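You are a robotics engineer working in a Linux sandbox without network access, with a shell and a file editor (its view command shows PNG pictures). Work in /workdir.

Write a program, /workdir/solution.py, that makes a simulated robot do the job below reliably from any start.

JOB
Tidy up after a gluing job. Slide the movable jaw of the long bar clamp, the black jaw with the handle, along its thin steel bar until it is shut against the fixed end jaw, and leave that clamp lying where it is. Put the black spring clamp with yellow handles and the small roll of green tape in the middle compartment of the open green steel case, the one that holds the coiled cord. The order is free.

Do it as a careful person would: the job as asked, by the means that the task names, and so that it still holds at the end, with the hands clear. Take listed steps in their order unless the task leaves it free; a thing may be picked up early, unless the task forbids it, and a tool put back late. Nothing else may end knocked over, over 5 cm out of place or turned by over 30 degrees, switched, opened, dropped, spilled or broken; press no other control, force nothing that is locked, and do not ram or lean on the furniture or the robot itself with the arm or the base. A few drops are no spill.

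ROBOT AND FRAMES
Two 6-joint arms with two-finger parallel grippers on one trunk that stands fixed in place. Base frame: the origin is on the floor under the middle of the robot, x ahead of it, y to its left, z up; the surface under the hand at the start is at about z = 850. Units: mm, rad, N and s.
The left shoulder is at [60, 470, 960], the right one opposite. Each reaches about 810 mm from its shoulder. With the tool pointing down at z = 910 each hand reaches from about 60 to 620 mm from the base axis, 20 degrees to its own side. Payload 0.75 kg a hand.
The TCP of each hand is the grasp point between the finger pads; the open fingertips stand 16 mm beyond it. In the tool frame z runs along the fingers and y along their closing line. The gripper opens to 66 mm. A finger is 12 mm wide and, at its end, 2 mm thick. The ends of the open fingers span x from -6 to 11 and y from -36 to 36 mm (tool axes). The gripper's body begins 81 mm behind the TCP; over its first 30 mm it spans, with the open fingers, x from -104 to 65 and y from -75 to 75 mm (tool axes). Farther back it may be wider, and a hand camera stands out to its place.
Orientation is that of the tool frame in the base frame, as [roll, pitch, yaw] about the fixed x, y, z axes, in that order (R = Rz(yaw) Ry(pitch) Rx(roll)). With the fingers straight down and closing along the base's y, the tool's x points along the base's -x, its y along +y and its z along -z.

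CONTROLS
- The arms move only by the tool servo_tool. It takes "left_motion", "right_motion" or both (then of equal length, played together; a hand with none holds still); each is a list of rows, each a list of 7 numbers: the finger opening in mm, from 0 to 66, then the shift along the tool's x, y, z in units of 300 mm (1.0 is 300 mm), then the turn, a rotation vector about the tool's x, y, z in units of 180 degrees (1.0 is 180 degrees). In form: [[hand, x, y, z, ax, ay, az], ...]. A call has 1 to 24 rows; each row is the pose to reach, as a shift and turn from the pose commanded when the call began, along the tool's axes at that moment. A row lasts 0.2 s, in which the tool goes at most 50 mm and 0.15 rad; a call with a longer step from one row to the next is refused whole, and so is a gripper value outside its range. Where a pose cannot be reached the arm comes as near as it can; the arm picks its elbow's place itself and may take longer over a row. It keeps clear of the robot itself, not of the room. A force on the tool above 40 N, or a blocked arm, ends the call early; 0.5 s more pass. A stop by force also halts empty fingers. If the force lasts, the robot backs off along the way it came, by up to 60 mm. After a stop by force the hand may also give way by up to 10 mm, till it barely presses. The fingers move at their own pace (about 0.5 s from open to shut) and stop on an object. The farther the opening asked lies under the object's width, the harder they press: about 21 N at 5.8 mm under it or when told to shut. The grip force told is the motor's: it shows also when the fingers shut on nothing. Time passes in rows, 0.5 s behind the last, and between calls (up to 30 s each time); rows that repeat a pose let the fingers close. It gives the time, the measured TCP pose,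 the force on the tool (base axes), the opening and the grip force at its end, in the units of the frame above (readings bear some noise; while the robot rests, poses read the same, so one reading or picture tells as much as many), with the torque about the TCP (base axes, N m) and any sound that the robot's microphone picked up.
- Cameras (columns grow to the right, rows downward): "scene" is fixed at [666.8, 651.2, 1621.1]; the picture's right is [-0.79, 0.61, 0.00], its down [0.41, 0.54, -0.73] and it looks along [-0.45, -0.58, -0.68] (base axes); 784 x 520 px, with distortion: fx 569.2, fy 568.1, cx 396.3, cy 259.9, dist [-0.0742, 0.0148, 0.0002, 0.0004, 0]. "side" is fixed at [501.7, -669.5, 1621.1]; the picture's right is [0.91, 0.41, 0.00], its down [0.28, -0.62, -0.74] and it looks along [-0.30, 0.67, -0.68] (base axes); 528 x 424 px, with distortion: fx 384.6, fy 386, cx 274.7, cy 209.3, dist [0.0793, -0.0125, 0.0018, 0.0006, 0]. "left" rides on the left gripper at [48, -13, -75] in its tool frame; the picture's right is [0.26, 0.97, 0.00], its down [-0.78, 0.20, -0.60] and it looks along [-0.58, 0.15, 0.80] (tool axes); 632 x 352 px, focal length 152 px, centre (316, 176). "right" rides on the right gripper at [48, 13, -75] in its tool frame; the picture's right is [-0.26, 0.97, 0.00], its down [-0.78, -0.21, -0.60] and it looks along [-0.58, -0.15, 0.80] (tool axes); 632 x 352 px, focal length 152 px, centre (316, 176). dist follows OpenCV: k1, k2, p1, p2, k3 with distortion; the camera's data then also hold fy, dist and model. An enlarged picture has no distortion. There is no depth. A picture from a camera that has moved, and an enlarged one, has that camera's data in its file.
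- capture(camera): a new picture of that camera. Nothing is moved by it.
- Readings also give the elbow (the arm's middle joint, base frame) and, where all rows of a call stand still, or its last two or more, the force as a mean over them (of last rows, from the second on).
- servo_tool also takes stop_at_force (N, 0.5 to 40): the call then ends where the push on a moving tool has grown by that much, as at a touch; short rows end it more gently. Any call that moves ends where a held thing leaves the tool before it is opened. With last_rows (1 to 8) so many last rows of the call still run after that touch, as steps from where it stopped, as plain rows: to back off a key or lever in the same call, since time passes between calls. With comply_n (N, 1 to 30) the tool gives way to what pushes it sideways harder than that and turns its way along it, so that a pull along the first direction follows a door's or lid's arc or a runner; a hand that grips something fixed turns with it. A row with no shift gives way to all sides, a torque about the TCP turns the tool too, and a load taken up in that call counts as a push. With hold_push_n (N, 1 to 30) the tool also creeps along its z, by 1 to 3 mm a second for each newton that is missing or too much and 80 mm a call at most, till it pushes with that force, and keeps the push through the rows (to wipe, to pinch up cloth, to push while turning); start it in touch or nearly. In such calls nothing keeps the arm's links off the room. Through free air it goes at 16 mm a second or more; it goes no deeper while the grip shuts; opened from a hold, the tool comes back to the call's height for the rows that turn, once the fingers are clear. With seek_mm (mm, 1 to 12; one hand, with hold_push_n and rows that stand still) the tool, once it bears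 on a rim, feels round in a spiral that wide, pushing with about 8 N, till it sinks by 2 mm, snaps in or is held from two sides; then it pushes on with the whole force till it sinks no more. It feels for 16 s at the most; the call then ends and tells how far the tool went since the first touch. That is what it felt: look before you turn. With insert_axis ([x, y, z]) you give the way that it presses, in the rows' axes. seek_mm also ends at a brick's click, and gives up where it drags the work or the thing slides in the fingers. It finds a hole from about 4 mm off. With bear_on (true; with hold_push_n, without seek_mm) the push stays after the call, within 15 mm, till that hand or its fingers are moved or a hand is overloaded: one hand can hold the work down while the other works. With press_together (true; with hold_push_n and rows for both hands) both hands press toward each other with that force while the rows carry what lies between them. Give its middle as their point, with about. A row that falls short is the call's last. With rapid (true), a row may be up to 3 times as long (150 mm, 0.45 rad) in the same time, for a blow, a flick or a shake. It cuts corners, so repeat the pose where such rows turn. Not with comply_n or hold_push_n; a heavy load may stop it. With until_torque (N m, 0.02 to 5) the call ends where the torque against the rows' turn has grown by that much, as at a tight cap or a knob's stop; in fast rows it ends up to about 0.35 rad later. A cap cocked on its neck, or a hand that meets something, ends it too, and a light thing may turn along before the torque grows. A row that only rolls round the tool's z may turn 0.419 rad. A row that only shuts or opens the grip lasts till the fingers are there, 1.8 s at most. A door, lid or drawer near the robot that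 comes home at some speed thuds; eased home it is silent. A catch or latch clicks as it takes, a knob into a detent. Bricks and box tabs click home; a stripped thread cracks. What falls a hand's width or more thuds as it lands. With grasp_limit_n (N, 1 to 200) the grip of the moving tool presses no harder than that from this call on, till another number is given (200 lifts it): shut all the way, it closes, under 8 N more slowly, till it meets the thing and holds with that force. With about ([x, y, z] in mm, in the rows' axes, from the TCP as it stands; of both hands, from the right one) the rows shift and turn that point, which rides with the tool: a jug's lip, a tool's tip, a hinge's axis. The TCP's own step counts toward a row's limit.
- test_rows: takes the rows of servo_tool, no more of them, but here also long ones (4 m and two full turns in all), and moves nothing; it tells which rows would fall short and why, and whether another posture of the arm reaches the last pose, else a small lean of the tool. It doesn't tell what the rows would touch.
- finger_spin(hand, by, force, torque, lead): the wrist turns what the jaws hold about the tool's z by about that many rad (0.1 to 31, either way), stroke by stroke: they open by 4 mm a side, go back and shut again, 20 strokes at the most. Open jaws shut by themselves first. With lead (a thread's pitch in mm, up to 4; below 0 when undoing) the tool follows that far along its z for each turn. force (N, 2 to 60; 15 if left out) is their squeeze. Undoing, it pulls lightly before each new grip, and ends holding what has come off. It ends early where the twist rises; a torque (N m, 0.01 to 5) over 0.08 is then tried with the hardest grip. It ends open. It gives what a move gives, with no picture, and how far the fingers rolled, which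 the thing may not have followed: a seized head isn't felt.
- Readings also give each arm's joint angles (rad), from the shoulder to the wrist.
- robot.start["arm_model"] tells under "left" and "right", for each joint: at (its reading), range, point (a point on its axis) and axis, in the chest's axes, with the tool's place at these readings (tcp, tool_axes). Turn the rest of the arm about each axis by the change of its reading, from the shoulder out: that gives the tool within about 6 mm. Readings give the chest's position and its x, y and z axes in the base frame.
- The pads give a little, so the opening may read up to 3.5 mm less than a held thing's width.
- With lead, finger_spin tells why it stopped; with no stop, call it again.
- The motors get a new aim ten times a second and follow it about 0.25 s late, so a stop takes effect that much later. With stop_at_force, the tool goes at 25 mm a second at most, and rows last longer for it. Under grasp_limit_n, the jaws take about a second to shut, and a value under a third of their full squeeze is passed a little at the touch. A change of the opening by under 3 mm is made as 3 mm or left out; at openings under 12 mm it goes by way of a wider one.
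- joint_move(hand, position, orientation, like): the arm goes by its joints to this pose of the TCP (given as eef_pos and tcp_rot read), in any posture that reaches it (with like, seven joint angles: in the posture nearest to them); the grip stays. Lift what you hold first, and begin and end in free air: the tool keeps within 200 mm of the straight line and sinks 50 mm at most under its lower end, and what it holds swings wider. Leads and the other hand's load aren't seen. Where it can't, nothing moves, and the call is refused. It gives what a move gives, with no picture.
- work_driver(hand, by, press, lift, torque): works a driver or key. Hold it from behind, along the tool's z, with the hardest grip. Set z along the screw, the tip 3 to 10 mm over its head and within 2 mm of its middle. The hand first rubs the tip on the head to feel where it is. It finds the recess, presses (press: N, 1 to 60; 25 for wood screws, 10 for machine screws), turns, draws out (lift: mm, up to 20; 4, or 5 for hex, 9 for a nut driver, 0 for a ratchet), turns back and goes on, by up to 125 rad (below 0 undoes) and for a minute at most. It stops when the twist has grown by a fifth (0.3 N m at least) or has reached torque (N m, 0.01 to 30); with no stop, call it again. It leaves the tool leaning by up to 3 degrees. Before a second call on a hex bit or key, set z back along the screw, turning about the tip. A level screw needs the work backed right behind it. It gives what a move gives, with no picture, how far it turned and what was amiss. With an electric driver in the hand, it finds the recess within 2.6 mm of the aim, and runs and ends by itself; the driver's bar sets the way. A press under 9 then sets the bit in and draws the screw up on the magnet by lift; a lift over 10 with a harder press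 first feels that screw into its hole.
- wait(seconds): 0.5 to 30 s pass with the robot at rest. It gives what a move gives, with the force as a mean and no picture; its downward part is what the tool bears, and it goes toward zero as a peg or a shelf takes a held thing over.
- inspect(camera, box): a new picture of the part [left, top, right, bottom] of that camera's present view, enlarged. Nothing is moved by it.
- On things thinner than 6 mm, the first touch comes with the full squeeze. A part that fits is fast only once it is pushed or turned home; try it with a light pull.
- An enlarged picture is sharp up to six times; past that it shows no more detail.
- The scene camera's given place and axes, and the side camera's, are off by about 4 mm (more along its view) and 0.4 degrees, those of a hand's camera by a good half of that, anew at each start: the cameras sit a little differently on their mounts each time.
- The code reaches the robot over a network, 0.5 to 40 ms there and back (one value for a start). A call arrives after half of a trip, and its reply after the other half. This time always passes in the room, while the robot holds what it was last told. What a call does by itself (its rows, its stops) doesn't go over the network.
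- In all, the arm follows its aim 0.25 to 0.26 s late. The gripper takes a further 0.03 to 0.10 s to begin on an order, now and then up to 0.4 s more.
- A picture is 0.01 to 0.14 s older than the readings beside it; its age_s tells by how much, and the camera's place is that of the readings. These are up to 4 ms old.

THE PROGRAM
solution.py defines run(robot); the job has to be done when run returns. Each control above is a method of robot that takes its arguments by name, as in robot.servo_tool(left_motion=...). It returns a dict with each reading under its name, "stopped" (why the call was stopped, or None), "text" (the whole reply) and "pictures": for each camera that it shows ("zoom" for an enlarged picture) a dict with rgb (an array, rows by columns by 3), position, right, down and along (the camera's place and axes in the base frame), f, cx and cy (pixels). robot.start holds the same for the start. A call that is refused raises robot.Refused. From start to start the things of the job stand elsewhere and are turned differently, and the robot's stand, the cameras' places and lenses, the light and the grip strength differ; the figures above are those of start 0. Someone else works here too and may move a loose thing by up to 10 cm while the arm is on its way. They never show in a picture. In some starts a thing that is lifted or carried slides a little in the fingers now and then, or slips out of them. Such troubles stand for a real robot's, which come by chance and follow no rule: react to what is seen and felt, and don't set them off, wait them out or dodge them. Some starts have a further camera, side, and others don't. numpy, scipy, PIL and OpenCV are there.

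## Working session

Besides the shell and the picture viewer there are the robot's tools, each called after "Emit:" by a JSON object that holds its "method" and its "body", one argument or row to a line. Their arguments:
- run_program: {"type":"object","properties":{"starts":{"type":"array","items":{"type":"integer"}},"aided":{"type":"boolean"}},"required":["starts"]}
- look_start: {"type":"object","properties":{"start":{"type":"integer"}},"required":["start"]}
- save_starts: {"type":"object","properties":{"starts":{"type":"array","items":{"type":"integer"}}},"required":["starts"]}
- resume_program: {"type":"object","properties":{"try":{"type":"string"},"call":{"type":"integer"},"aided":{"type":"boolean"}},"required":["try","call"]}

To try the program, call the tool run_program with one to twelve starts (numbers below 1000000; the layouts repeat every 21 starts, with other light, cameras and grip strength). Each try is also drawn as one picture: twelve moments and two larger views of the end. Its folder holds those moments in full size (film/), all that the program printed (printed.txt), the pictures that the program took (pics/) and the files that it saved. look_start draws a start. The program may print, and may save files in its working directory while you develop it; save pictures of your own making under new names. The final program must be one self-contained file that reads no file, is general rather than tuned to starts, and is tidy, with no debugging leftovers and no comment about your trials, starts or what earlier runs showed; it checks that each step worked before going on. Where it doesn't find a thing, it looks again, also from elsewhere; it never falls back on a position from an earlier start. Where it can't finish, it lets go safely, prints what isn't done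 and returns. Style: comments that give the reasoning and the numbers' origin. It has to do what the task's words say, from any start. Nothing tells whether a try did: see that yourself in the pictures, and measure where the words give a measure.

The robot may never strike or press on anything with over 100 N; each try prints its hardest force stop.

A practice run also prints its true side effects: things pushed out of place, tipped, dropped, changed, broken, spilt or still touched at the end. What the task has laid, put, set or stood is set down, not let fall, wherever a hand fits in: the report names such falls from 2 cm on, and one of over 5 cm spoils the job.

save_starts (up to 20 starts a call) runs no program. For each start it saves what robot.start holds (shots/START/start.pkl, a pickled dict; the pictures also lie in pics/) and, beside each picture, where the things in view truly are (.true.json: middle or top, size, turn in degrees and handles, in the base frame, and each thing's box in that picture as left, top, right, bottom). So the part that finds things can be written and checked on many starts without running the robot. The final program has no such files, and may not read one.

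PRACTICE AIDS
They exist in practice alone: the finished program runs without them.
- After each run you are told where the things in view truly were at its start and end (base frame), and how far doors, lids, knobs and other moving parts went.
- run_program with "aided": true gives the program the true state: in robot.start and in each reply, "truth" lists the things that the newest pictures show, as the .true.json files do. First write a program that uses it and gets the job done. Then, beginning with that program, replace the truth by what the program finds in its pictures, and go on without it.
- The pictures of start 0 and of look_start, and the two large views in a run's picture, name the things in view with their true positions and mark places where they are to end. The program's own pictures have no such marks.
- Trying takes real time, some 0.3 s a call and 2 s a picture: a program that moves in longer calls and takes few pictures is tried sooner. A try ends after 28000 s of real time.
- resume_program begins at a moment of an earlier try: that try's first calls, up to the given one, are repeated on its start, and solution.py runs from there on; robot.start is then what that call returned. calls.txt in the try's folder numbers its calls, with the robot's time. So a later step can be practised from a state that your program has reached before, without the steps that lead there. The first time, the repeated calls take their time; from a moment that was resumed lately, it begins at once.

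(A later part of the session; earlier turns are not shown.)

Emit:
{"method": "run_program", "body": {
  "starts": [230,217,269,251,272,301,311,297,302,303,310,306]
}}

```text
start 230: the program ran to its end; ended at 162 s after 154 calls; force stops 0; side effects: none; picture: runs/016_start230/film.png
truly, at the start (base frame, mm): bar clamp jaw middle [380.0, -249.0, 864.0], slid to 100.0 (shut -35.0, open 300.0); spring clamp middle [583.0, 149.0, 862.0], turned -1.0 degrees; insulating tape middle [378.0, 46.0, 859.0], turned -65.0 degrees; steel drill case latch middle [304.0, 250.0, 902.0], turned to 172.0 degrees (shut 0.0, open 172.0); square battery catch middle [382.0, 227.0, 883.0], turned to -0.0 degrees (shut 0.0, open 7.0); square battery middle [401.0, 266.0, 883.0], turned 90.0 degrees; steel case handle middle [279.0, 397.0, 897.0], turned to 28.2 degrees (shut 0.0, open 85.0); bar clamp middle [358.0, -234.0, 864.0], turned 0.0 degrees; old cordless drill middle [506.0, 305.0, 883.0], turned 90.0 degrees; old cordless drill trigger middle [513.0, 304.0, 883.0], slid to -0.0 (shut 0.0, open 8.0); box charger plug middle [495.0, 355.0, 871.0], turned -174.0 degrees; box charger cord middle [415.0, 425.0, 871.0]; sanding block middle [630.0, -100.0, 865.0], turned -10.0 degrees
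truly, at the end (base frame, mm): bar clamp jaw middle [380.0, -388.0, 864.0], slid to -35.0 (shut -35.0, open 300.0); spring clamp middle [405.0, 395.0, 884.0], turned 5.0 degrees; insulating tape middle [426.0, 446.0, 877.0], turned -114.0 degrees; steel drill case latch middle [304.0, 250.0, 902.0], turned to 172.0 degrees (shut 0.0, open 172.0); steel case handle middle [279.0, 397.0, 897.0], turned to 28.3 degrees (shut 0.0, open 85.0); square battery middle [401.0, 266.0, 883.0], turned 90.0 degrees; bar clamp middle [354.0, -238.0, 860.0], turned 1.0 degrees; box charger cord middle [415.0, 426.0, 869.0]; steel drill case middle [456.0, 400.0, 896.0], turned -90.0 degrees
truly, parts that move: bar clamp jaw slides from -35 (shut) to 300 (open) mm: 100 at the start, -35 to 100.1 on the way, -35 at the end; steel drill case latch turns from 0 (shut) to 172 (open) degrees: 172 at the start, 172 to 172 on the way, 172 at the end; square battery catch turns from 0 (shut) to 7 (open) degrees: -0 at the start, -0 to -0 on the way, -0 at the end; steel case handle turns from 0 (shut) to 85 (open) degrees: 28.2 at the start, 28.2 to 28.3 on the way, 28.3 at the end; old cordless drill trigger slides from 0 (shut) to 8 (open) mm: -0 at the start, -0 to -0 on the way, -0 at the end; steel drill case latch turns from 0 (shut) to 172 (open) degrees: 172 at the start, 172 to 172 on the way, 172 at the end; steel drill case latch turns from 0 (shut) to 172 (open) degrees: 172 at the start, 172 to 172 on the way, 172 at the end; old cordless drill direction switch slides from 0 (shut) to 12 (open) mm: 0 at the start, 0 to 0 on the way, -0 at the end

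start 217: the program ran to its end; ended at 303 s after 286 calls; force stops 0; side effects: none; picture: runs/016_start217/film.png
truly, at the start (base frame, mm): bar clamp jaw middle [330.0, -300.0, 864.0], slid to 100.0 (shut -35.0, open 300.0); spring clamp middle [538.0, 40.0, 862.0], turned 56.0 degrees; steel case middle bay top [367.0, 355.0, 854.0], turned -90.0 degrees; insulating tape middle [315.0, -21.0, 859.0], turned -1.0 degrees; steel drill case latch middle [254.0, 200.0, 902.0], turned to 172.0 degrees (shut 0.0, open 172.0); square battery middle [351.0, 216.0, 883.0], turned 90.0 degrees; old cordless drill middle [456.0, 255.0, 883.0], turned 90.0 degrees; bar clamp middle [308.0, -284.0, 864.0], turned 0.0 degrees; old cordless drill trigger middle [463.0, 254.0, 883.0], slid to -0.0 (shut 0.0, open 8.0); steel case handle middle [229.0, 347.0, 897.0], turned to 28.2 degrees (shut 0.0, open 85.0); sanding block middle [580.0, -150.0, 865.0], turned -10.0 degrees; box charger plug middle [446.0, 305.0, 871.0], turned -174.0 degrees; box charger cord middle [365.0, 375.0, 871.0]; steel drill case middle [406.0, 350.0, 896.0], turned -90.0 degrees; old cordless drill chuck middle [508.0, 362.0, 882.0], turned to 0.4 degrees (shut 0.0, open 360.0)
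truly, at the end (base frame, mm): bar clamp jaw middle [332.0, -440.0, 864.0], slid to -35.0 (shut -35.0, open 300.0); spring clamp middle [346.0, 340.0, 875.0], turned 8.0 degrees; steel case middle bay top [367.0, 355.0, 854.0], turned -90.0 degrees; insulating tape middle [372.0, 399.0, 872.0], turned -20.0 degrees; steel drill case latch middle [254.0, 200.0, 902.0], turned to 172.0 degrees (shut 0.0, open 172.0); steel case handle middle [229.0, 347.0, 897.0], turned to 28.5 degrees (shut 0.0, open 85.0); square battery middle [351.0, 216.0, 883.0], turned 90.0 degrees; box charger cord middle [364.0, 375.0, 870.0]; bar clamp middle [306.0, -290.0, 860.0], turned 1.0 degrees; box charger plug middle [444.0, 299.0, 871.0], turned 98.0 degrees; steel drill case middle [406.0, 350.0, 896.0], turned -90.0 degrees; old cordless drill trigger middle [463.0, 254.0, 883.0], slid to -0.0 (shut 0.0, open 8.0); old cordless drill middle [456.0, 255.0, 883.0], turned 90.0 degrees; box charger middle [388.0, 492.0, 903.0], turned -90.0 degrees; old cordless drill chuck middle [508.0, 362.0, 882.0], turned to 0.4 degrees (shut 0.0, open 360.0)
truly, parts that move: bar clamp jaw slides from -35 (shut) to 300 (open) mm: 100 at the start, -35 to 100.2 on the way, -35 at the end; steel drill case latch turns from 0 (shut) to 172 (open) degrees: 172 at the start, 172 to 172 on the way, 172 at the end; old cordless drill trigger slides from 0 (shut) to 8 (open) mm: -0 at the start, -0 to -0 on the way, -0 at the end; steel case handle turns from 0 (shut) to 85 (open) degrees: 28.2 at the start, 28.2 to 28.5 on the way, 28.5 at the end; old cordless drill chuck turns from 0 (shut) to 360 (open) degrees: 0.4 at the start, 0.4 to 0.4 on the way, 0.4 at the end; steel drill case latch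 turns from 0 (shut) to 172 (open) degrees: 172 at the start, 172 to 172 on the way, 172 at the end; steel drill case latch turns from 0 (shut) to 172 (open) degrees: 172 at the start, 172 to 172 on the way, 172 at the end; steel drill case lid turns from 0 (shut) to 121 (open) degrees: 121 at the start, 121 to 121 on the way, 121 at the end
Setback: the spring clamp met something on its way down.
Setback: the spring clamp met something on its way down.
Setback: the left hand was stopped, as the held thing left the tool.
Setback: the left hand was stopped, as the held thing left the tool.

start 269: the program ran to its end; ended at 170 s after 153 calls; force stops 0; side effects: none; picture: runs/016_start269/film.png
truly, at the start (base frame, mm): bar clamp jaw middle [330.0, -249.0, 864.0], slid to 100.0 (shut -35.0, open 300.0); spring clamp middle [545.0, 114.0, 862.0], turned 172.0 degrees; steel case middle bay top [367.0, 405.0, 854.0], turned -90.0 degrees; insulating tape middle [415.0, 86.0, 859.0], turned 82.0 degrees; steel drill case latch middle [254.0, 250.0, 902.0], turned to 172.0 degrees (shut 0.0, open 172.0); square battery catch middle [332.0, 227.0, 883.0], turned to -0.0 degrees (shut 0.0, open 7.0); square battery middle [351.0, 266.0, 883.0], turned 90.0 degrees; old cordless drill middle [456.0, 305.0, 883.0], turned 90.0 degrees; old cordless drill trigger middle [463.0, 304.0, 883.0], slid to -0.0 (shut 0.0, open 8.0); steel case handle middle [229.0, 397.0, 897.0], turned to 28.2 degrees (shut 0.0, open 85.0); box charger plug middle [445.0, 355.0, 871.0], turned -174.0 degrees; bar clamp middle [308.0, -234.0, 864.0], turned 0.0 degrees; box charger cord middle [365.0, 425.0, 871.0]; steel drill case middle [406.0, 400.0, 896.0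], turned -90.0 degrees; old cordless drill chuck middle [508.0, 412.0, 882.0], turned to 0.4 degrees (shut 0.0, open 360.0); steel drill case lid middle [634.0, 400.0, 1060.0], turned to 121.0 degrees (shut 0.0, open 121.0)
truly, at the end (base frame, mm): bar clamp jaw middle [332.0, -387.0, 864.0], slid to -35.0 (shut -35.0, open 300.0); spring clamp middle [357.0, 401.0, 887.0], turned 2.0 degrees; steel case middle bay top [367.0, 405.0, 854.0], turned -90.0 degrees; insulating tape middle [379.0, 457.0, 870.0], turned 19.0 degrees; steel drill case latch middle [254.0, 250.0, 902.0], turned to 172.0 degrees (shut 0.0, open 172.0); steel case handle middle [229.0, 397.0, 897.0], turned to 28.3 degrees (shut 0.0, open 85.0); square battery middle [351.0, 266.0, 883.0], turned 90.0 degrees; bar clamp middle [308.0, -237.0, 860.0], turned 1.0 degrees; box charger cord middle [366.0, 425.0, 868.0]; box charger plug middle [447.0, 354.0, 871.0], turned 91.0 degrees; old cordless drill trigger middle [463.0, 304.0, 883.0], slid to -0.0 (shut 0.0, open 8.0); old cordless drill middle [456.0, 305.0, 883.0], turned 90.0 degrees; steel drill case middle [406.0, 400.0, 896.0], turned -90.0 degrees
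truly, parts that move: bar clamp jaw slides from -35 (shut) to 300 (open) mm: 100 at the start, -35 to 100.1 on the way, -35 at the end; steel drill case latch turns from 0 (shut) to 172 (open) degrees: 172 at the start, 172 to 172 on the way, 172 at the end; square battery catch turns from 0 (shut) to 7 (open) degrees: -0 at the start, -0 to -0 on the way, -0 at the end; old cordless drill trigger slides from 0 (shut) to 8 (open) mm: -0 at the start, -0 to -0 on the way, -0 at the end; steel case handle turns from 0 (shut) to 85 (open) degrees: 28.2 at the start, 28.2 to 28.3 on the way, 28.3 at the end; old cordless drill chuck turns from 0 (shut) to 360 (open) degrees: 0.4 at the start, 0.4 to 0.4 on the way, 0.4 at the end; steel drill case lid turns from 0 (shut) to 121 (open) degrees: 121 at the start, 121 to 121 on the way, 121 at the end; steel drill case latch turns from 0 (shut) to 172 (open) degrees: 172 at the start, 172 to 172 on the way, 172 at the end

start 251: the program ran to its end; ended at 166 s after 152 calls; force stops 0; side effects: none; picture: runs/016_start251/film.png
truly, at the start (base frame, mm): bar clamp jaw middle [380.0, -249.0, 864.0], slid to 100.0 (shut -35.0, open 300.0); spring clamp middle [583.0, 149.0, 862.0], turned -1.0 degrees; steel case middle bay top [417.0, 405.0, 854.0], turned -90.0 degrees; insulating tape middle [378.0, 46.0, 859.0], turned -65.0 degrees; steel drill case latch middle [304.0, 250.0, 902.0], turned to 172.0 degrees (shut 0.0, open 172.0); square battery middle [401.0, 266.0, 883.0], turned 90.0 degrees; bar clamp middle [358.0, -234.0, 864.0], turned 0.0 degrees; steel case handle middle [279.0, 397.0, 897.0], turned to 28.2 degrees (shut 0.0, open 85.0); old cordless drill middle [506.0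, 305.0, 883.0], turned 90.0 degrees; old cordless drill trigger middle [513.0, 304.0, 883.0], slid to -0.0 (shut 0.0, open 8.0); box charger plug middle [495.0, 355.0, 871.0], turned -174.0 degrees; sanding block middle [630.0, -100.0, 865.0], turned -10.0 degrees; box charger cord middle [415.0, 425.0, 871.0]
truly, at the end (base frame, mm): bar clamp jaw middle [380.0, -388.0, 864.0], slid to -35.0 (shut -35.0, open 300.0); spring clamp middle [406.0, 400.0, 887.0], turned 4.0 degrees; steel case middle bay top [417.0, 405.0, 854.0], turned -90.0 degrees; insulating tape middle [432.0, 456.0, 869.0], turned -123.0 degrees; steel drill case latch middle [304.0, 250.0, 902.0], turned to 172.0 degrees (shut 0.0, open 172.0); steel case handle middle [279.0, 397.0, 897.0], turned to 28.4 degrees (shut 0.0, open 85.0); bar clamp middle [357.0, -238.0, 860.0], turned 0.0 degrees; square battery middle [401.0, 266.0, 883.0], turned 90.0 degrees; box charger cord middle [417.0, 423.0, 868.0]; box charger plug middle [497.0, 354.0, 871.0], turned 170.0 degrees
truly, parts that move: bar clamp jaw slides from -35 (shut) to 300 (open) mm: 100 at the start, -35 to 100.1 on the way, -35 at the end; steel drill case latch turns from 0 (shut) to 172 (open) degrees: 172 at the start, 172 to 172 on the way, 172 at the end; steel case handle turns from 0 (shut) to 85 (open) degrees: 28.2 at the start, 28.2 to 28.4 on the way, 28.4 at the end; old cordless drill trigger slides from 0 (shut) to 8 (open) mm: -0 at the start, -0 to -0 on the way, -0 at the end; steel drill case latch turns from 0 (shut) to 172 (open) degrees: 172 at the start, 172 to 172 on the way, 172 at the end; steel drill case latch turns from 0 (shut) to 172 (open) degrees: 172 at the start, 172 to 172 on the way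, 172 at the end; old cordless drill direction switch slides from 0 (shut) to 12 (open) mm: 0 at the start, 0 to 0 on the way, 0 at the end; old cordless drill chuck turns from 0 (shut) to 360 (open) degrees: 0.4 at the start, 0.4 to 0.4 on the way, 0.4 at the end

start 272: the program ran to its end; ended at 196 s after 178 calls; force stops 0; side effects: none; picture: runs/016_start272/film.png
truly, at the start (base frame, mm): bar clamp jaw middle [380.0, -249.0, 864.0], slid to 100.0 (shut -35.0, open 300.0); spring clamp middle [583.0, 149.0, 862.0], turned -1.0 degrees; steel case middle bay top [417.0, 405.0, 854.0], turned -90.0 degrees; insulating tape middle [378.0, 46.0, 859.0], turned -65.0 degrees; steel drill case latch middle [304.0, 250.0, 902.0], turned to 172.0 degrees (shut 0.0, open 172.0); square battery catch middle [382.0, 227.0, 883.0], turned to -0.0 degrees (shut 0.0, open 7.0); square battery middle [401.0, 266.0, 883.0], turned 90.0 degrees; steel case handle middle [279.0, 397.0, 897.0], turned to 28.2 degrees (shut 0.0, open 85.0); bar clamp middle [358.0, -234.0, 864.0], turned 0.0 degrees; old cordless drill middle [506.0, 305.0, 883.0], turned 90.0 degrees; old cordless drill trigger middle [513.0, 304.0, 883.0], slid to -0.0 (shut 0.0, open 8.0); box charger plug middle [495.0, 355.0, 871.0], turned -174.0 degrees; box charger cord middle [415.0, 425.0, 871.0]; sanding block middle [630.0, -100.0, 865.0], turned -10.0 degrees
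truly, at the end (base frame, mm): bar clamp jaw middle [380.0, -389.0, 864.0], slid to -35.0 (shut -35.0, open 300.0); spring clamp middle [405.0, 402.0, 886.0], turned 1.0 degrees; steel case middle bay top [417.0, 405.0, 854.0], turned -90.0 degrees; insulating tape middle [429.0, 457.0, 870.0], turned 53.0 degrees; steel drill case latch middle [304.0, 250.0, 902.0], turned to 172.0 degrees (shut 0.0, open 172.0); steel case handle middle [279.0, 397.0, 897.0], turned to 28.4 degrees (shut 0.0, open 85.0); bar clamp middle [357.0, -238.0, 860.0], turned 0.0 degrees; square battery middle [401.0, 266.0, 883.0], turned 90.0 degrees; box charger cord middle [415.0, 423.0, 868.0]
truly, parts that move: bar clamp jaw slides from -35 (shut) to 300 (open) mm: 100 at the start, -35 to 100.1 on the way, -35 at the end; steel drill case latch turns from 0 (shut) to 172 (open) degrees: 172 at the start, 172 to 172 on the way, 172 at the end; square battery catch turns from 0 (shut) to 7 (open) degrees: -0 at the start, -0 to -0 on the way, -0 at the end; steel case handle turns from 0 (shut) to 85 (open) degrees: 28.2 at the start, 28.2 to 28.4 on the way, 28.4 at the end; old cordless drill trigger slides from 0 (shut) to 8 (open) mm: -0 at the start, -0 to -0 on the way, -0 at the end; steel drill case latch turns from 0 (shut) to 172 (open) degrees: 172 at the start, 172 to 172 on the way, 172 at the end; steel drill case latch turns from 0 (shut) to 172 (open) degrees: 172 at the start, 172 to 172 on the way, 172 at the end; old cordless drill chuck turns from 0 (shut) to 360 (open) degrees: 0.4 at the start, 0.4 to 0.4 on the way, 0.4 at the end
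Setback: the tape isn't where it was.
Setback: the bar clamp isn't where it was.

start 301: the program ran to its end; ended at 192 s after 175 calls; force stops 0; side effects: none; picture: runs/016_start301/film.png
truly, at the start (base frame, mm): bar clamp jaw middle [330.0, -299.0, 864.0], slid to 100.0 (shut -35.0, open 300.0); spring clamp middle [538.0, 40.0, 862.0], turned 56.0 degrees; steel case middle bay top [367.0, 355.0, 854.0], turned -90.0 degrees; insulating tape middle [315.0, -21.0, 859.0], turned -1.0 degrees; steel drill case latch middle [254.0, 200.0, 902.0], turned to 172.0 degrees (shut 0.0, open 172.0); square battery catch middle [332.0, 177.0, 883.0], turned to -0.0 degrees (shut 0.0, open 7.0); square battery middle [351.0, 216.0, 883.0], turned 90.0 degrees; old cordless drill middle [456.0, 255.0, 883.0], turned 90.0 degrees; bar clamp middle [308.0, -284.0, 864.0], turned 0.0 degrees; old cordless drill trigger middle [463.0, 254.0, 883.0], slid to -0.0 (shut 0.0, open 8.0); steel case handle middle [229.0, 347.0, 897.0], turned to 28.2 degrees (shut 0.0, open 85.0); sanding block middle [580.0, -150.0, 865.0], turned -10.0 degrees; box charger plug middle [445.0, 305.0, 871.0], turned -174.0 degrees; box charger cord middle [365.0, 375.0, 871.0]; steel drill case middle [406.0, 350.0, 896.0], turned -90.0 degrees; old cordless drill chuck middle [508.0, 362.0, 882.0], turned to 0.4 degrees (shut 0.0, open 360.0)
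truly, at the end (base frame, mm): bar clamp jaw middle [330.0, -438.0, 864.0], slid to -35.0 (shut -35.0, open 300.0); spring clamp middle [352.0, 341.0, 884.0], turned 8.0 degrees; steel case middle bay top [367.0, 355.0, 854.0], turned -90.0 degrees; insulating tape middle [379.0, 391.0, 871.0], turned 0.0 degrees; steel drill case latch middle [254.0, 200.0, 902.0], turned to 172.0 degrees (shut 0.0, open 172.0); steel case handle middle [229.0, 347.0, 897.0], turned to 28.3 degrees (shut 0.0, open 85.0); square battery middle [351.0, 216.0, 883.0], turned 90.0 degrees; bar clamp middle [306.0, -288.0, 860.0], turned 1.0 degrees; box charger cord middle [367.0, 374.0, 870.0]; steel drill case middle [406.0, 350.0, 896.0], turned -90.0 degrees; box charger plug middle [447.0, 304.0, 871.0], turned -82.0 degrees; old cordless drill trigger middle [463.0, 254.0, 883.0], slid to -0.0 (shut 0.0, open 8.0); old cordless drill middle [456.0, 255.0, 883.0], turned 90.0 degrees; box charger middle [387.0, 492.0, 903.0], turned -90.0 degrees
truly, parts that move: bar clamp jaw slides from -35 (shut) to 300 (open) mm: 100 at the start, -35 to 100.1 on the way, -35 at the end; steel drill case latch turns from 0 (shut) to 172 (open) degrees: 172 at the start, 172 to 172 on the way, 172 at the end; square battery catch turns from 0 (shut) to 7 (open) degrees: -0 at the start, -0 to -0 on the way, -0 at the end; old cordless drill trigger slides from 0 (shut) to 8 (open) mm: -0 at the start, -0 to -0 on the way, -0 at the end; steel case handle turns from 0 (shut) to 85 (open) degrees: 28.2 at the start, 28.2 to 28.3 on the way, 28.3 at the end; old cordless drill chuck turns from 0 (shut) to 360 (open) degrees: 0.4 at the start, 0.4 to 0.4 on the way, 0.4 at the end; steel drill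 case latch turns from 0 (shut) to 172 (open) degrees: 172 at the start, 172 to 172 on the way, 172 at the end; steel drill case latch turns from 0 (shut) to 172 (open) degrees: 172 at the start, 172 to 172 on the way, 172 at the end
Setback: the left hand was stopped, as the held thing left the tool.

start 311: the program ran to its end; ended at 174 s after 159 calls; force stops 0; side effects: none; picture: runs/016_start311/film.png
truly, at the start (base frame, mm): bar clamp jaw middle [330.0, -249.0, 864.0], slid to 100.0 (shut -35.0, open 300.0); spring clamp middle [545.0, 114.0, 862.0], turned 172.0 degrees; steel case middle bay top [367.0, 405.0, 854.0], turned -90.0 degrees; insulating tape middle [415.0, 86.0, 859.0], turned 82.0 degrees; steel drill case latch middle [254.0, 250.0, 902.0], turned to 172.0 degrees (shut 0.0, open 172.0); square battery middle [351.0, 266.0, 883.0], turned 90.0 degrees; bar clamp middle [308.0, -234.0, 864.0], turned 0.0 degrees; old cordless drill middle [456.0, 305.0, 883.0], turned 90.0 degrees; old cordless drill trigger middle [463.0, 304.0, 883.0], slid to -0.0 (shut 0.0, open 8.0); steel case handle middle [229.0, 397.0, 897.0], turned to 28.2 degrees (shut 0.0, open 85.0); box charger plug middle [445.0, 355.0, 871.0], turned -174.0 degrees; sanding block middle [580.0, -100.0, 865.0], turned -10.0 degrees; box charger cord middle [365.0, 425.0, 871.0]; steel drill case middle [406.0, 400.0, 896.0], turned -90.0 degrees
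truly, at the end (base frame, mm): bar clamp jaw middle [328.0, -387.0, 864.0], slid to -35.0 (shut -35.0, open 300.0); spring clamp middle [354.0, 399.0, 882.0], turned 5.0 degrees; steel case middle bay top [367.0, 405.0, 854.0], turned -90.0 degrees; insulating tape middle [373.0, 446.0, 871.0], turned 72.0 degrees; steel drill case latch middle [254.0, 250.0, 902.0], turned to 172.0 degrees (shut 0.0, open 172.0); steel case handle middle [229.0, 397.0, 897.0], turned to 28.3 degrees (shut 0.0, open 85.0); square battery middle [351.0, 266.0, 883.0], turned 90.0 degrees; bar clamp middle [305.0, -237.0, 860.0], turned 0.0 degrees; box charger cord middle [364.0, 425.0, 869.0]; box charger plug middle [446.0, 355.0, 871.0], turned 148.0 degrees; old cordless drill trigger middle [463.0, 304.0, 883.0], slid to -0.0 (shut 0.0, open 8.0); steel drill case middle [406.0, 400.0, 896.0], turned -90.0 degrees; old cordless drill middle [456.0, 305.0, 883.0], turned 90.0 degrees; box charger middle [387.0, 542.0, 903.0], turned -90.0 degrees
truly, parts that move: bar clamp jaw slides from -35 (shut) to 300 (open) mm: 100 at the start, -35 to 100.1 on the way, -35 at the end; steel drill case latch turns from 0 (shut) to 172 (open) degrees: 172 at the start, 172 to 172 on the way, 172 at the end; old cordless drill trigger slides from 0 (shut) to 8 (open) mm: -0 at the start, -0 to -0 on the way, -0 at the end; steel case handle turns from 0 (shut) to 85 (open) degrees: 28.2 at the start, 28.2 to 28.3 on the way, 28.3 at the end; steel drill case latch turns from 0 (shut) to 172 (open) degrees: 172 at the start, 172 to 172 on the way, 172 at the end; steel drill case latch turns from 0 (shut) to 172 (open) degrees: 172 at the start, 172 to 172 on the way, 172 at the end; old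 cordless drill chuck turns from 0 (shut) to 360 (open) degrees: 0.4 at the start, 0.4 to 0.4 on the way, 0.4 at the end; steel drill case lid turns from 0 (shut) to 121 (open) degrees: 121 at the start, 121 to 121 on the way, 121 at the end
Setback: the tape lies elsewhere now.

start 297: the program ran to its end; ended at 205 s after 191 calls; force stops 0; side effects: none; picture: runs/016_start297/film.png
truly, at the start (base frame, mm): bar clamp jaw middle [330.0, -299.0, 864.0], slid to 100.0 (shut -35.0, open 300.0); spring clamp middle [452.0, 66.0, 862.0], turned 151.0 degrees; steel case middle bay top [367.0, 355.0, 854.0], turned -90.0 degrees; insulating tape middle [303.0, 91.0, 859.0], turned 103.0 degrees; steel drill case latch middle [254.0, 200.0, 902.0], turned to 172.0 degrees (shut 0.0, open 172.0); square battery catch middle [332.0, 177.0, 883.0], turned to -0.0 degrees (shut 0.0, open 7.0); square battery middle [351.0, 216.0, 883.0], turned 90.0 degrees; old cordless drill middle [456.0, 255.0, 883.0], turned 90.0 degrees; old cordless drill trigger middle [463.0, 254.0, 883.0], slid to -0.0 (shut 0.0, open 8.0); steel case handle middle [229.0, 347.0, 897.0], turned to 28.2 degrees (shut 0.0, open 85.0); bar clamp middle [308.0, -284.0, 864.0], turned 0.0 degrees; box charger plug middle [445.0, 305.0, 871.0], turned -174.0 degrees; box charger cord middle [365.0, 375.0, 871.0]; sanding block middle [580.0, -150.0, 865.0], turned -10.0 degrees; old cordless drill direction switch middle [540.0, 280.0, 882.0], slid to 0.0 (shut 0.0, open 12.0); steel drill case middle [406.0, 350.0, 896.0], turned -90.0 degrees
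truly, at the end (base frame, mm): bar clamp jaw middle [332.0, -439.0, 864.0], slid to -35.0 (shut -35.0, open 300.0); spring clamp middle [352.0, 347.0, 879.0], turned 9.0 degrees; steel case middle bay top [367.0, 355.0, 854.0], turned -90.0 degrees; insulating tape middle [375.0, 402.0, 871.0], turned 93.0 degrees; steel drill case latch middle [254.0, 200.0, 902.0], turned to 172.0 degrees (shut 0.0, open 172.0); steel case handle middle [229.0, 347.0, 897.0], turned to 28.4 degrees (shut 0.0, open 85.0); square battery middle [351.0, 216.0, 883.0], turned 90.0 degrees; box charger cord middle [366.0, 374.0, 870.0]; bar clamp middle [307.0, -289.0, 860.0], turned 1.0 degrees; steel drill case middle [406.0, 350.0, 896.0], turned -90.0 degrees; box charger plug middle [446.0, 305.0, 871.0], turned 88.0 degrees; old cordless drill trigger middle [463.0, 254.0, 883.0], slid to -0.0 (shut 0.0, open 8.0); old cordless drill middle [456.0, 255.0, 883.0], turned 90.0 degrees; box charger middle [387.0, 492.0, 903.0], turned -90.0 degrees
truly, parts that move: bar clamp jaw slides from -35 (shut) to 300 (open) mm: 100 at the start, -35 to 100.1 on the way, -35 at the end; steel drill case latch turns from 0 (shut) to 172 (open) degrees: 172 at the start, 172 to 172 on the way, 172 at the end; square battery catch turns from 0 (shut) to 7 (open) degrees: -0 at the start, -0 to -0 on the way, -0 at the end; old cordless drill trigger slides from 0 (shut) to 8 (open) mm: -0 at the start, -0 to -0 on the way, -0 at the end; steel case handle turns from 0 (shut) to 85 (open) degrees: 28.2 at the start, 28.2 to 28.4 on the way, 28.4 at the end; old cordless drill direction switch slides from 0 (shut) to 12 (open) mm: 0 at the start, 0 to 0 on the way, 0 at the end; steel drill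 case latch turns from 0 (shut) to 172 (open) degrees: 172 at the start, 172 to 172 on the way, 172 at the end; steel drill case latch turns from 0 (shut) to 172 (open) degrees: 172 at the start, 172 to 172 on the way, 172 at the end
Setback: the left hand was stopped, as the held thing left the tool.
Setback: the left hand was stopped, as the held thing left the tool.

start 302: the program ran to its end; ended at 161 s after 145 calls; force stops 0; side effects: none; picture: runs/016_start302/film.png
truly, at the start (base frame, mm): bar clamp jaw middle [330.0, -300.0, 864.0], slid to 100.0 (shut -35.0, open 300.0); spring clamp middle [469.0, 43.0, 862.0], turned 39.0 degrees; steel case middle bay top [367.0, 355.0, 854.0], turned -90.0 degrees; insulating tape middle [279.0, -19.0, 859.0], turned -6.0 degrees; steel drill case latch middle [254.0, 200.0, 902.0], turned to 172.0 degrees (shut 0.0, open 172.0); square battery middle [351.0, 216.0, 883.0], turned 90.0 degrees; old cordless drill middle [456.0, 255.0, 883.0], turned 90.0 degrees; old cordless drill trigger middle [463.0, 254.0, 883.0], slid to -0.0 (shut 0.0, open 8.0); steel case handle middle [229.0, 347.0, 897.0], turned to 28.2 degrees (shut 0.0, open 85.0); bar clamp middle [308.0, -284.0, 864.0], turned 0.0 degrees; box charger plug middle [446.0, 305.0, 871.0], turned -174.0 degrees; sanding block middle [580.0, -150.0, 865.0], turned -10.0 degrees; box charger cord middle [365.0, 375.0, 871.0]; steel drill case middle [406.0, 350.0, 896.0], turned -90.0 degrees
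truly, at the end (base frame, mm): bar clamp jaw middle [330.0, -438.0, 864.0], slid to -35.0 (shut -35.0, open 300.0); spring clamp middle [356.0, 348.0, 880.0], turned 5.0 degrees; steel case middle bay top [367.0, 355.0, 854.0], turned -90.0 degrees; insulating tape middle [382.0, 403.0, 869.0], turned -65.0 degrees; steel drill case latch middle [254.0, 200.0, 902.0], turned to 172.0 degrees (shut 0.0, open 172.0); steel case handle middle [229.0, 347.0, 897.0], turned to 28.5 degrees (shut 0.0, open 85.0); square battery middle [351.0, 216.0, 883.0], turned 90.0 degrees; bar clamp middle [306.0, -287.0, 860.0], turned 0.0 degrees; box charger cord middle [367.0, 376.0, 869.0]; steel drill case middle [406.0, 350.0, 896.0], turned -90.0 degrees; box charger plug middle [448.0, 304.0, 871.0], turned -125.0 degrees; old cordless drill trigger middle [463.0, 254.0, 883.0], slid to -0.0 (shut 0.0, open 8.0); old cordless drill middle [456.0, 255.0, 883.0], turned 90.0 degrees; box charger middle [388.0, 492.0, 903.0], turned -90.0 degrees; old cordless drill chuck middle [508.0, 362.0, 882.0], turned to 0.4 degrees (shut 0.0, open 360.0)
truly, parts that move: bar clamp jaw slides from -35 (shut) to 300 (open) mm: 100 at the start, -35 to 100 on the way, -35 at the end; steel drill case latch turns from 0 (shut) to 172 (open) degrees: 172 at the start, 172 to 172 on the way, 172 at the end; old cordless drill trigger slides from 0 (shut) to 8 (open) mm: -0 at the start, -0 to -0 on the way, -0 at the end; steel case handle turns from 0 (shut) to 85 (open) degrees: 28.2 at the start, 28.2 to 28.5 on the way, 28.5 at the end; steel drill case latch turns from 0 (shut) to 172 (open) degrees: 172 at the start, 172 to 172 on the way, 172 at the end; steel drill case latch turns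 from 0 (shut) to 172 (open) degrees: 172 at the start, 172 to 172 on the way, 172 at the end; square battery catch turns from 0 (shut) to 7 (open) degrees: -0 at the start, -0 to -0 on the way, -0 at the end; old cordless drill chuck turns from 0 (shut) to 360 (open) degrees: 0.4 at the start, 0.4 to 0.4 on the way, 0.4 at the end

start 303: the program ran to its end; ended at 178 s after 164 calls; force stops 0; side effects: none; picture: runs/016_start303/film.png
truly, at the start (base frame, mm): bar clamp jaw middle [380.0, -299.0, 864.0], slid to 100.0 (shut -35.0, open 300.0); spring clamp middle [554.0, -7.0, 862.0], turned -19.0 degrees; steel case middle bay top [417.0, 355.0, 854.0], turned -90.0 degrees; insulating tape middle [391.0, -37.0, 859.0], turned 67.0 degrees; steel drill case latch middle [304.0, 200.0, 902.0], turned to 172.0 degrees (shut 0.0, open 172.0); square battery catch middle [382.0, 177.0, 883.0], turned to -0.0 degrees (shut 0.0, open 7.0); square battery middle [401.0, 216.0, 883.0], turned 90.0 degrees; steel case handle middle [279.0, 347.0, 897.0], turned to 28.2 degrees (shut 0.0, open 85.0); bar clamp middle [358.0, -284.0, 864.0], turned 0.0 degrees; old cordless drill middle [506.0, 255.0, 883.0], turned 90.0 degrees; old cordless drill trigger middle [513.0, 254.0, 883.0], slid to -0.0 (shut 0.0, open 8.0); box charger plug middle [495.0, 305.0, 871.0], turned -174.0 degrees; box charger cord middle [415.0, 375.0, 871.0]; steel drill case middle [456.0, 350.0, 896.0], turned -90.0 degrees; sanding block middle [630.0, -150.0, 865.0], turned -10.0 degrees; old cordless drill direction switch middle [590.0, 280.0, 882.0], slid to 0.0 (shut 0.0, open 12.0)
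truly, at the end (base frame, mm): bar clamp jaw middle [378.0, -439.0, 864.0], slid to -35.0 (shut -35.0, open 300.0); spring clamp middle [404.0, 346.0, 885.0], turned 3.0 degrees; steel case middle bay top [417.0, 355.0, 854.0], turned -90.0 degrees; insulating tape middle [421.0, 397.0, 872.0], turned -167.0 degrees; steel case handle middle [279.0, 347.0, 897.0], turned to 28.4 degrees (shut 0.0, open 85.0); square battery middle [401.0, 216.0, 883.0], turned 90.0 degrees; bar clamp middle [356.0, -288.0, 860.0], turned 0.0 degrees; box charger cord middle [414.0, 374.0, 870.0]; steel drill case middle [456.0, 350.0, 896.0], turned -90.0 degrees; box charger plug middle [496.0, 305.0, 871.0], turned -63.0 degrees; old cordless drill trigger middle [513.0, 254.0, 883.0], slid to -0.0 (shut 0.0, open 8.0); box charger middle [437.0, 492.0, 903.0], turned -90.0 degrees
truly, parts that move: bar clamp jaw slides from -35 (shut) to 300 (open) mm: 100 at the start, -35 to 100.1 on the way, -35 at the end; steel drill case latch turns from 0 (shut) to 172 (open) degrees: 172 at the start, 172 to 172 on the way, 172 at the end; square battery catch turns from 0 (shut) to 7 (open) degrees: -0 at the start, -0 to -0 on the way, -0 at the end; steel case handle turns from 0 (shut) to 85 (open) degrees: 28.2 at the start, 28.2 to 28.4 on the way, 28.4 at the end; old cordless drill trigger slides from 0 (shut) to 8 (open) mm: -0 at the start, -0 to -0 on the way, -0 at the end; old cordless drill direction switch slides from 0 (shut) to 12 (open) mm: 0 at the start, 0 to 0 on the way, 0 at the end; steel drill case latch turns from 0 (shut) to 172 (open) degrees: 172 at the start, 172 to 172 on the way, 172 at the end; steel drill case latch turns from 0 (shut) to 172 (open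) degrees: 172 at the start, 172 to 172 on the way, 172 at the end

start 310: the program ran to its end; ended at 177 s after 163 calls; force stops 0; side effects: none; picture: runs/016_start310/film.png
truly, at the start (base frame, mm): bar clamp jaw middle [330.0, -300.0, 864.0], slid to 100.0 (shut -35.0, open 300.0); spring clamp middle [538.0, 41.0, 862.0], turned -53.0 degrees; steel case middle bay top [367.0, 355.0, 854.0], turned -90.0 degrees; insulating tape middle [360.0, 27.0, 859.0], turned -1.0 degrees; steel drill case latch middle [254.0, 200.0, 902.0], turned to 172.0 degrees (shut 0.0, open 172.0); square battery catch middle [332.0, 177.0, 883.0], turned to -0.0 degrees (shut 0.0, open 7.0); square battery middle [351.0, 216.0, 883.0], turned 90.0 degrees; old cordless drill middle [456.0, 255.0, 883.0], turned 90.0 degrees; steel case handle middle [229.0, 347.0, 897.0], turned to 28.2 degrees (shut 0.0, open 85.0); old cordless drill trigger middle [463.0, 254.0, 883.0], slid to -0.0 (shut 0.0, open 8.0); box charger plug middle [446.0, 305.0, 871.0], turned -174.0 degrees; box charger cord middle [365.0, 375.0, 871.0]; bar clamp middle [308.0, -284.0, 864.0], turned 0.0 degrees; steel drill case middle [406.0, 350.0, 896.0], turned -90.0 degrees; sanding block middle [580.0, -150.0, 865.0], turned -10.0 degrees; old cordless drill chuck middle [508.0, 362.0, 882.0], turned to 0.4 degrees (shut 0.0, open 360.0)
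truly, at the end (base frame, mm): bar clamp jaw middle [332.0, -437.0, 864.0], slid to -35.0 (shut -35.0, open 300.0); spring clamp middle [352.0, 343.0, 883.0], turned 7.0 degrees; steel case middle bay top [367.0, 355.0, 854.0], turned -90.0 degrees; insulating tape middle [372.0, 394.0, 872.0], turned -49.0 degrees; steel drill case latch middle [254.0, 200.0, 902.0], turned to 172.0 degrees (shut 0.0, open 172.0); steel case handle middle [229.0, 347.0, 897.0], turned to 28.3 degrees (shut 0.0, open 85.0); square battery middle [351.0, 216.0, 883.0], turned 90.0 degrees; bar clamp middle [308.0, -286.0, 860.0], turned 1.0 degrees; box charger cord middle [365.0, 375.0, 870.0]; steel drill case middle [406.0, 350.0, 896.0], turned -90.0 degrees; box charger plug middle [446.0, 305.0, 871.0], turned -62.0 degrees; old cordless drill trigger middle [463.0, 254.0, 883.0], slid to -0.0 (shut 0.0, open 8.0); old cordless drill middle [456.0, 255.0, 883.0], turned 90.0 degrees; box charger middle [388.0, 492.0, 903.0], turned -90.0 degrees
truly, parts that move: bar clamp jaw slides from -35 (shut) to 300 (open) mm: 100 at the start, -35 to 100 on the way, -35 at the end; steel drill case latch turns from 0 (shut) to 172 (open) degrees: 172 at the start, 172 to 172 on the way, 172 at the end; square battery catch turns from 0 (shut) to 7 (open) degrees: -0 at the start, -0 to -0 on the way, -0 at the end; steel case handle turns from 0 (shut) to 85 (open) degrees: 28.2 at the start, 28.2 to 28.3 on the way, 28.3 at the end; old cordless drill trigger slides from 0 (shut) to 8 (open) mm: -0 at the start, -0 to -0 on the way, -0 at the end; old cordless drill chuck turns from 0 (shut) to 360 (open) degrees: 0.4 at the start, 0.4 to 0.4 on the way, 0.4 at the end; steel drill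 case latch turns from 0 (shut) to 172 (open) degrees: 172 at the start, 172 to 172 on the way, 172 at the end; steel drill case latch turns from 0 (shut) to 172 (open) degrees: 172 at the start, 172 to 172 on the way, 172 at the end
Setback: the left hand was stopped, as the held thing left the tool.

start 306: the program ran to its end; ended at 226 s after 200 calls; force stops 0; side effects: none; picture: runs/016_start306/film.png
truly, at the start (base frame, mm): bar clamp jaw middle [380.0, -249.0, 864.0], slid to 100.0 (shut -35.0, open 300.0); spring clamp middle [563.0, 59.0, 862.0], turned 126.0 degrees; steel case middle bay top [417.0, 405.0, 854.0], turned -90.0 degrees; insulating tape middle [446.0, 8.0, 859.0], turned -175.0 degrees; steel drill case latch middle [304.0, 250.0, 902.0], turned to 172.0 degrees (shut 0.0, open 172.0); square battery catch middle [382.0, 227.0, 883.0], turned to -0.0 degrees (shut 0.0, open 7.0); square battery middle [401.0, 266.0, 883.0], turned 90.0 degrees; steel case handle middle [279.0, 397.0, 897.0], turned to 28.2 degrees (shut 0.0, open 85.0); bar clamp middle [358.0, -234.0, 864.0], turned 0.0 degrees; old cordless drill middle [506.0, 305.0, 883.0], turned 90.0 degrees; old cordless drill trigger middle [513.0, 304.0, 883.0], slid to -0.0 (shut 0.0, open 8.0); box charger plug middle [495.0, 355.0, 871.0], turned -174.0 degrees; box charger cord middle [415.0, 425.0, 871.0]; steel drill case middle [456.0, 400.0, 896.0], turned -90.0 degrees; sanding block middle [630.0, -100.0, 865.0], turned -10.0 degrees
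truly, at the end (base frame, mm): bar clamp jaw middle [380.0, -391.0, 864.0], slid to -35.0 (shut -35.0, open 300.0); spring clamp middle [403.0, 396.0, 876.0], turned 6.0 degrees; steel case middle bay top [417.0, 405.0, 854.0], turned -90.0 degrees; insulating tape middle [424.0, 449.0, 870.0], turned 176.0 degrees; steel case handle middle [279.0, 397.0, 897.0], turned to 28.4 degrees (shut 0.0, open 85.0); square battery middle [401.0, 266.0, 883.0], turned 90.0 degrees; bar clamp middle [355.0, -241.0, 860.0], turned 1.0 degrees; box charger cord middle [412.0, 427.0, 870.0]; steel drill case middle [456.0, 400.0, 896.0], turned -90.0 degrees; box charger plug middle [498.0, 354.0, 871.0], turned 77.0 degrees; old cordless drill trigger middle [513.0, 304.0, 883.0], slid to -0.0 (shut 0.0, open 8.0); old cordless drill middle [506.0, 305.0, 883.0], turned 90.0 degrees
truly, parts that move: bar clamp jaw slides from -35 (shut) to 300 (open) mm: 100 at the start, -35 to 100.1 on the way, -35 at the end; steel drill case latch turns from 0 (shut) to 172 (open) degrees: 172 at the start, 172 to 172 on the way, 172 at the end; square battery catch turns from 0 (shut) to 7 (open) degrees: -0 at the start, -0 to -0 on the way, -0 at the end; steel case handle turns from 0 (shut) to 85 (open) degrees: 28.2 at the start, 28.2 to 28.4 on the way, 28.4 at the end; old cordless drill trigger slides from 0 (shut) to 8 (open) mm: -0 at the start, -0 to -0 on the way, -0 at the end; steel drill case latch turns from 0 (shut) to 172 (open) degrees: 172 at the start, 172 to 172 on the way, 172 at the end; steel drill case latch turns from 0 (shut) to 172 (open) degrees: 172 at the start, 172 to 172 on the way, 172 at the end; old cordless drill chuck turns from 0 (shut) to 360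 (open) degrees: 0.4 at the start, 0.4 to 0.4 on the way, 0.4 at the end
Setback: the tape isn't where it was.
```

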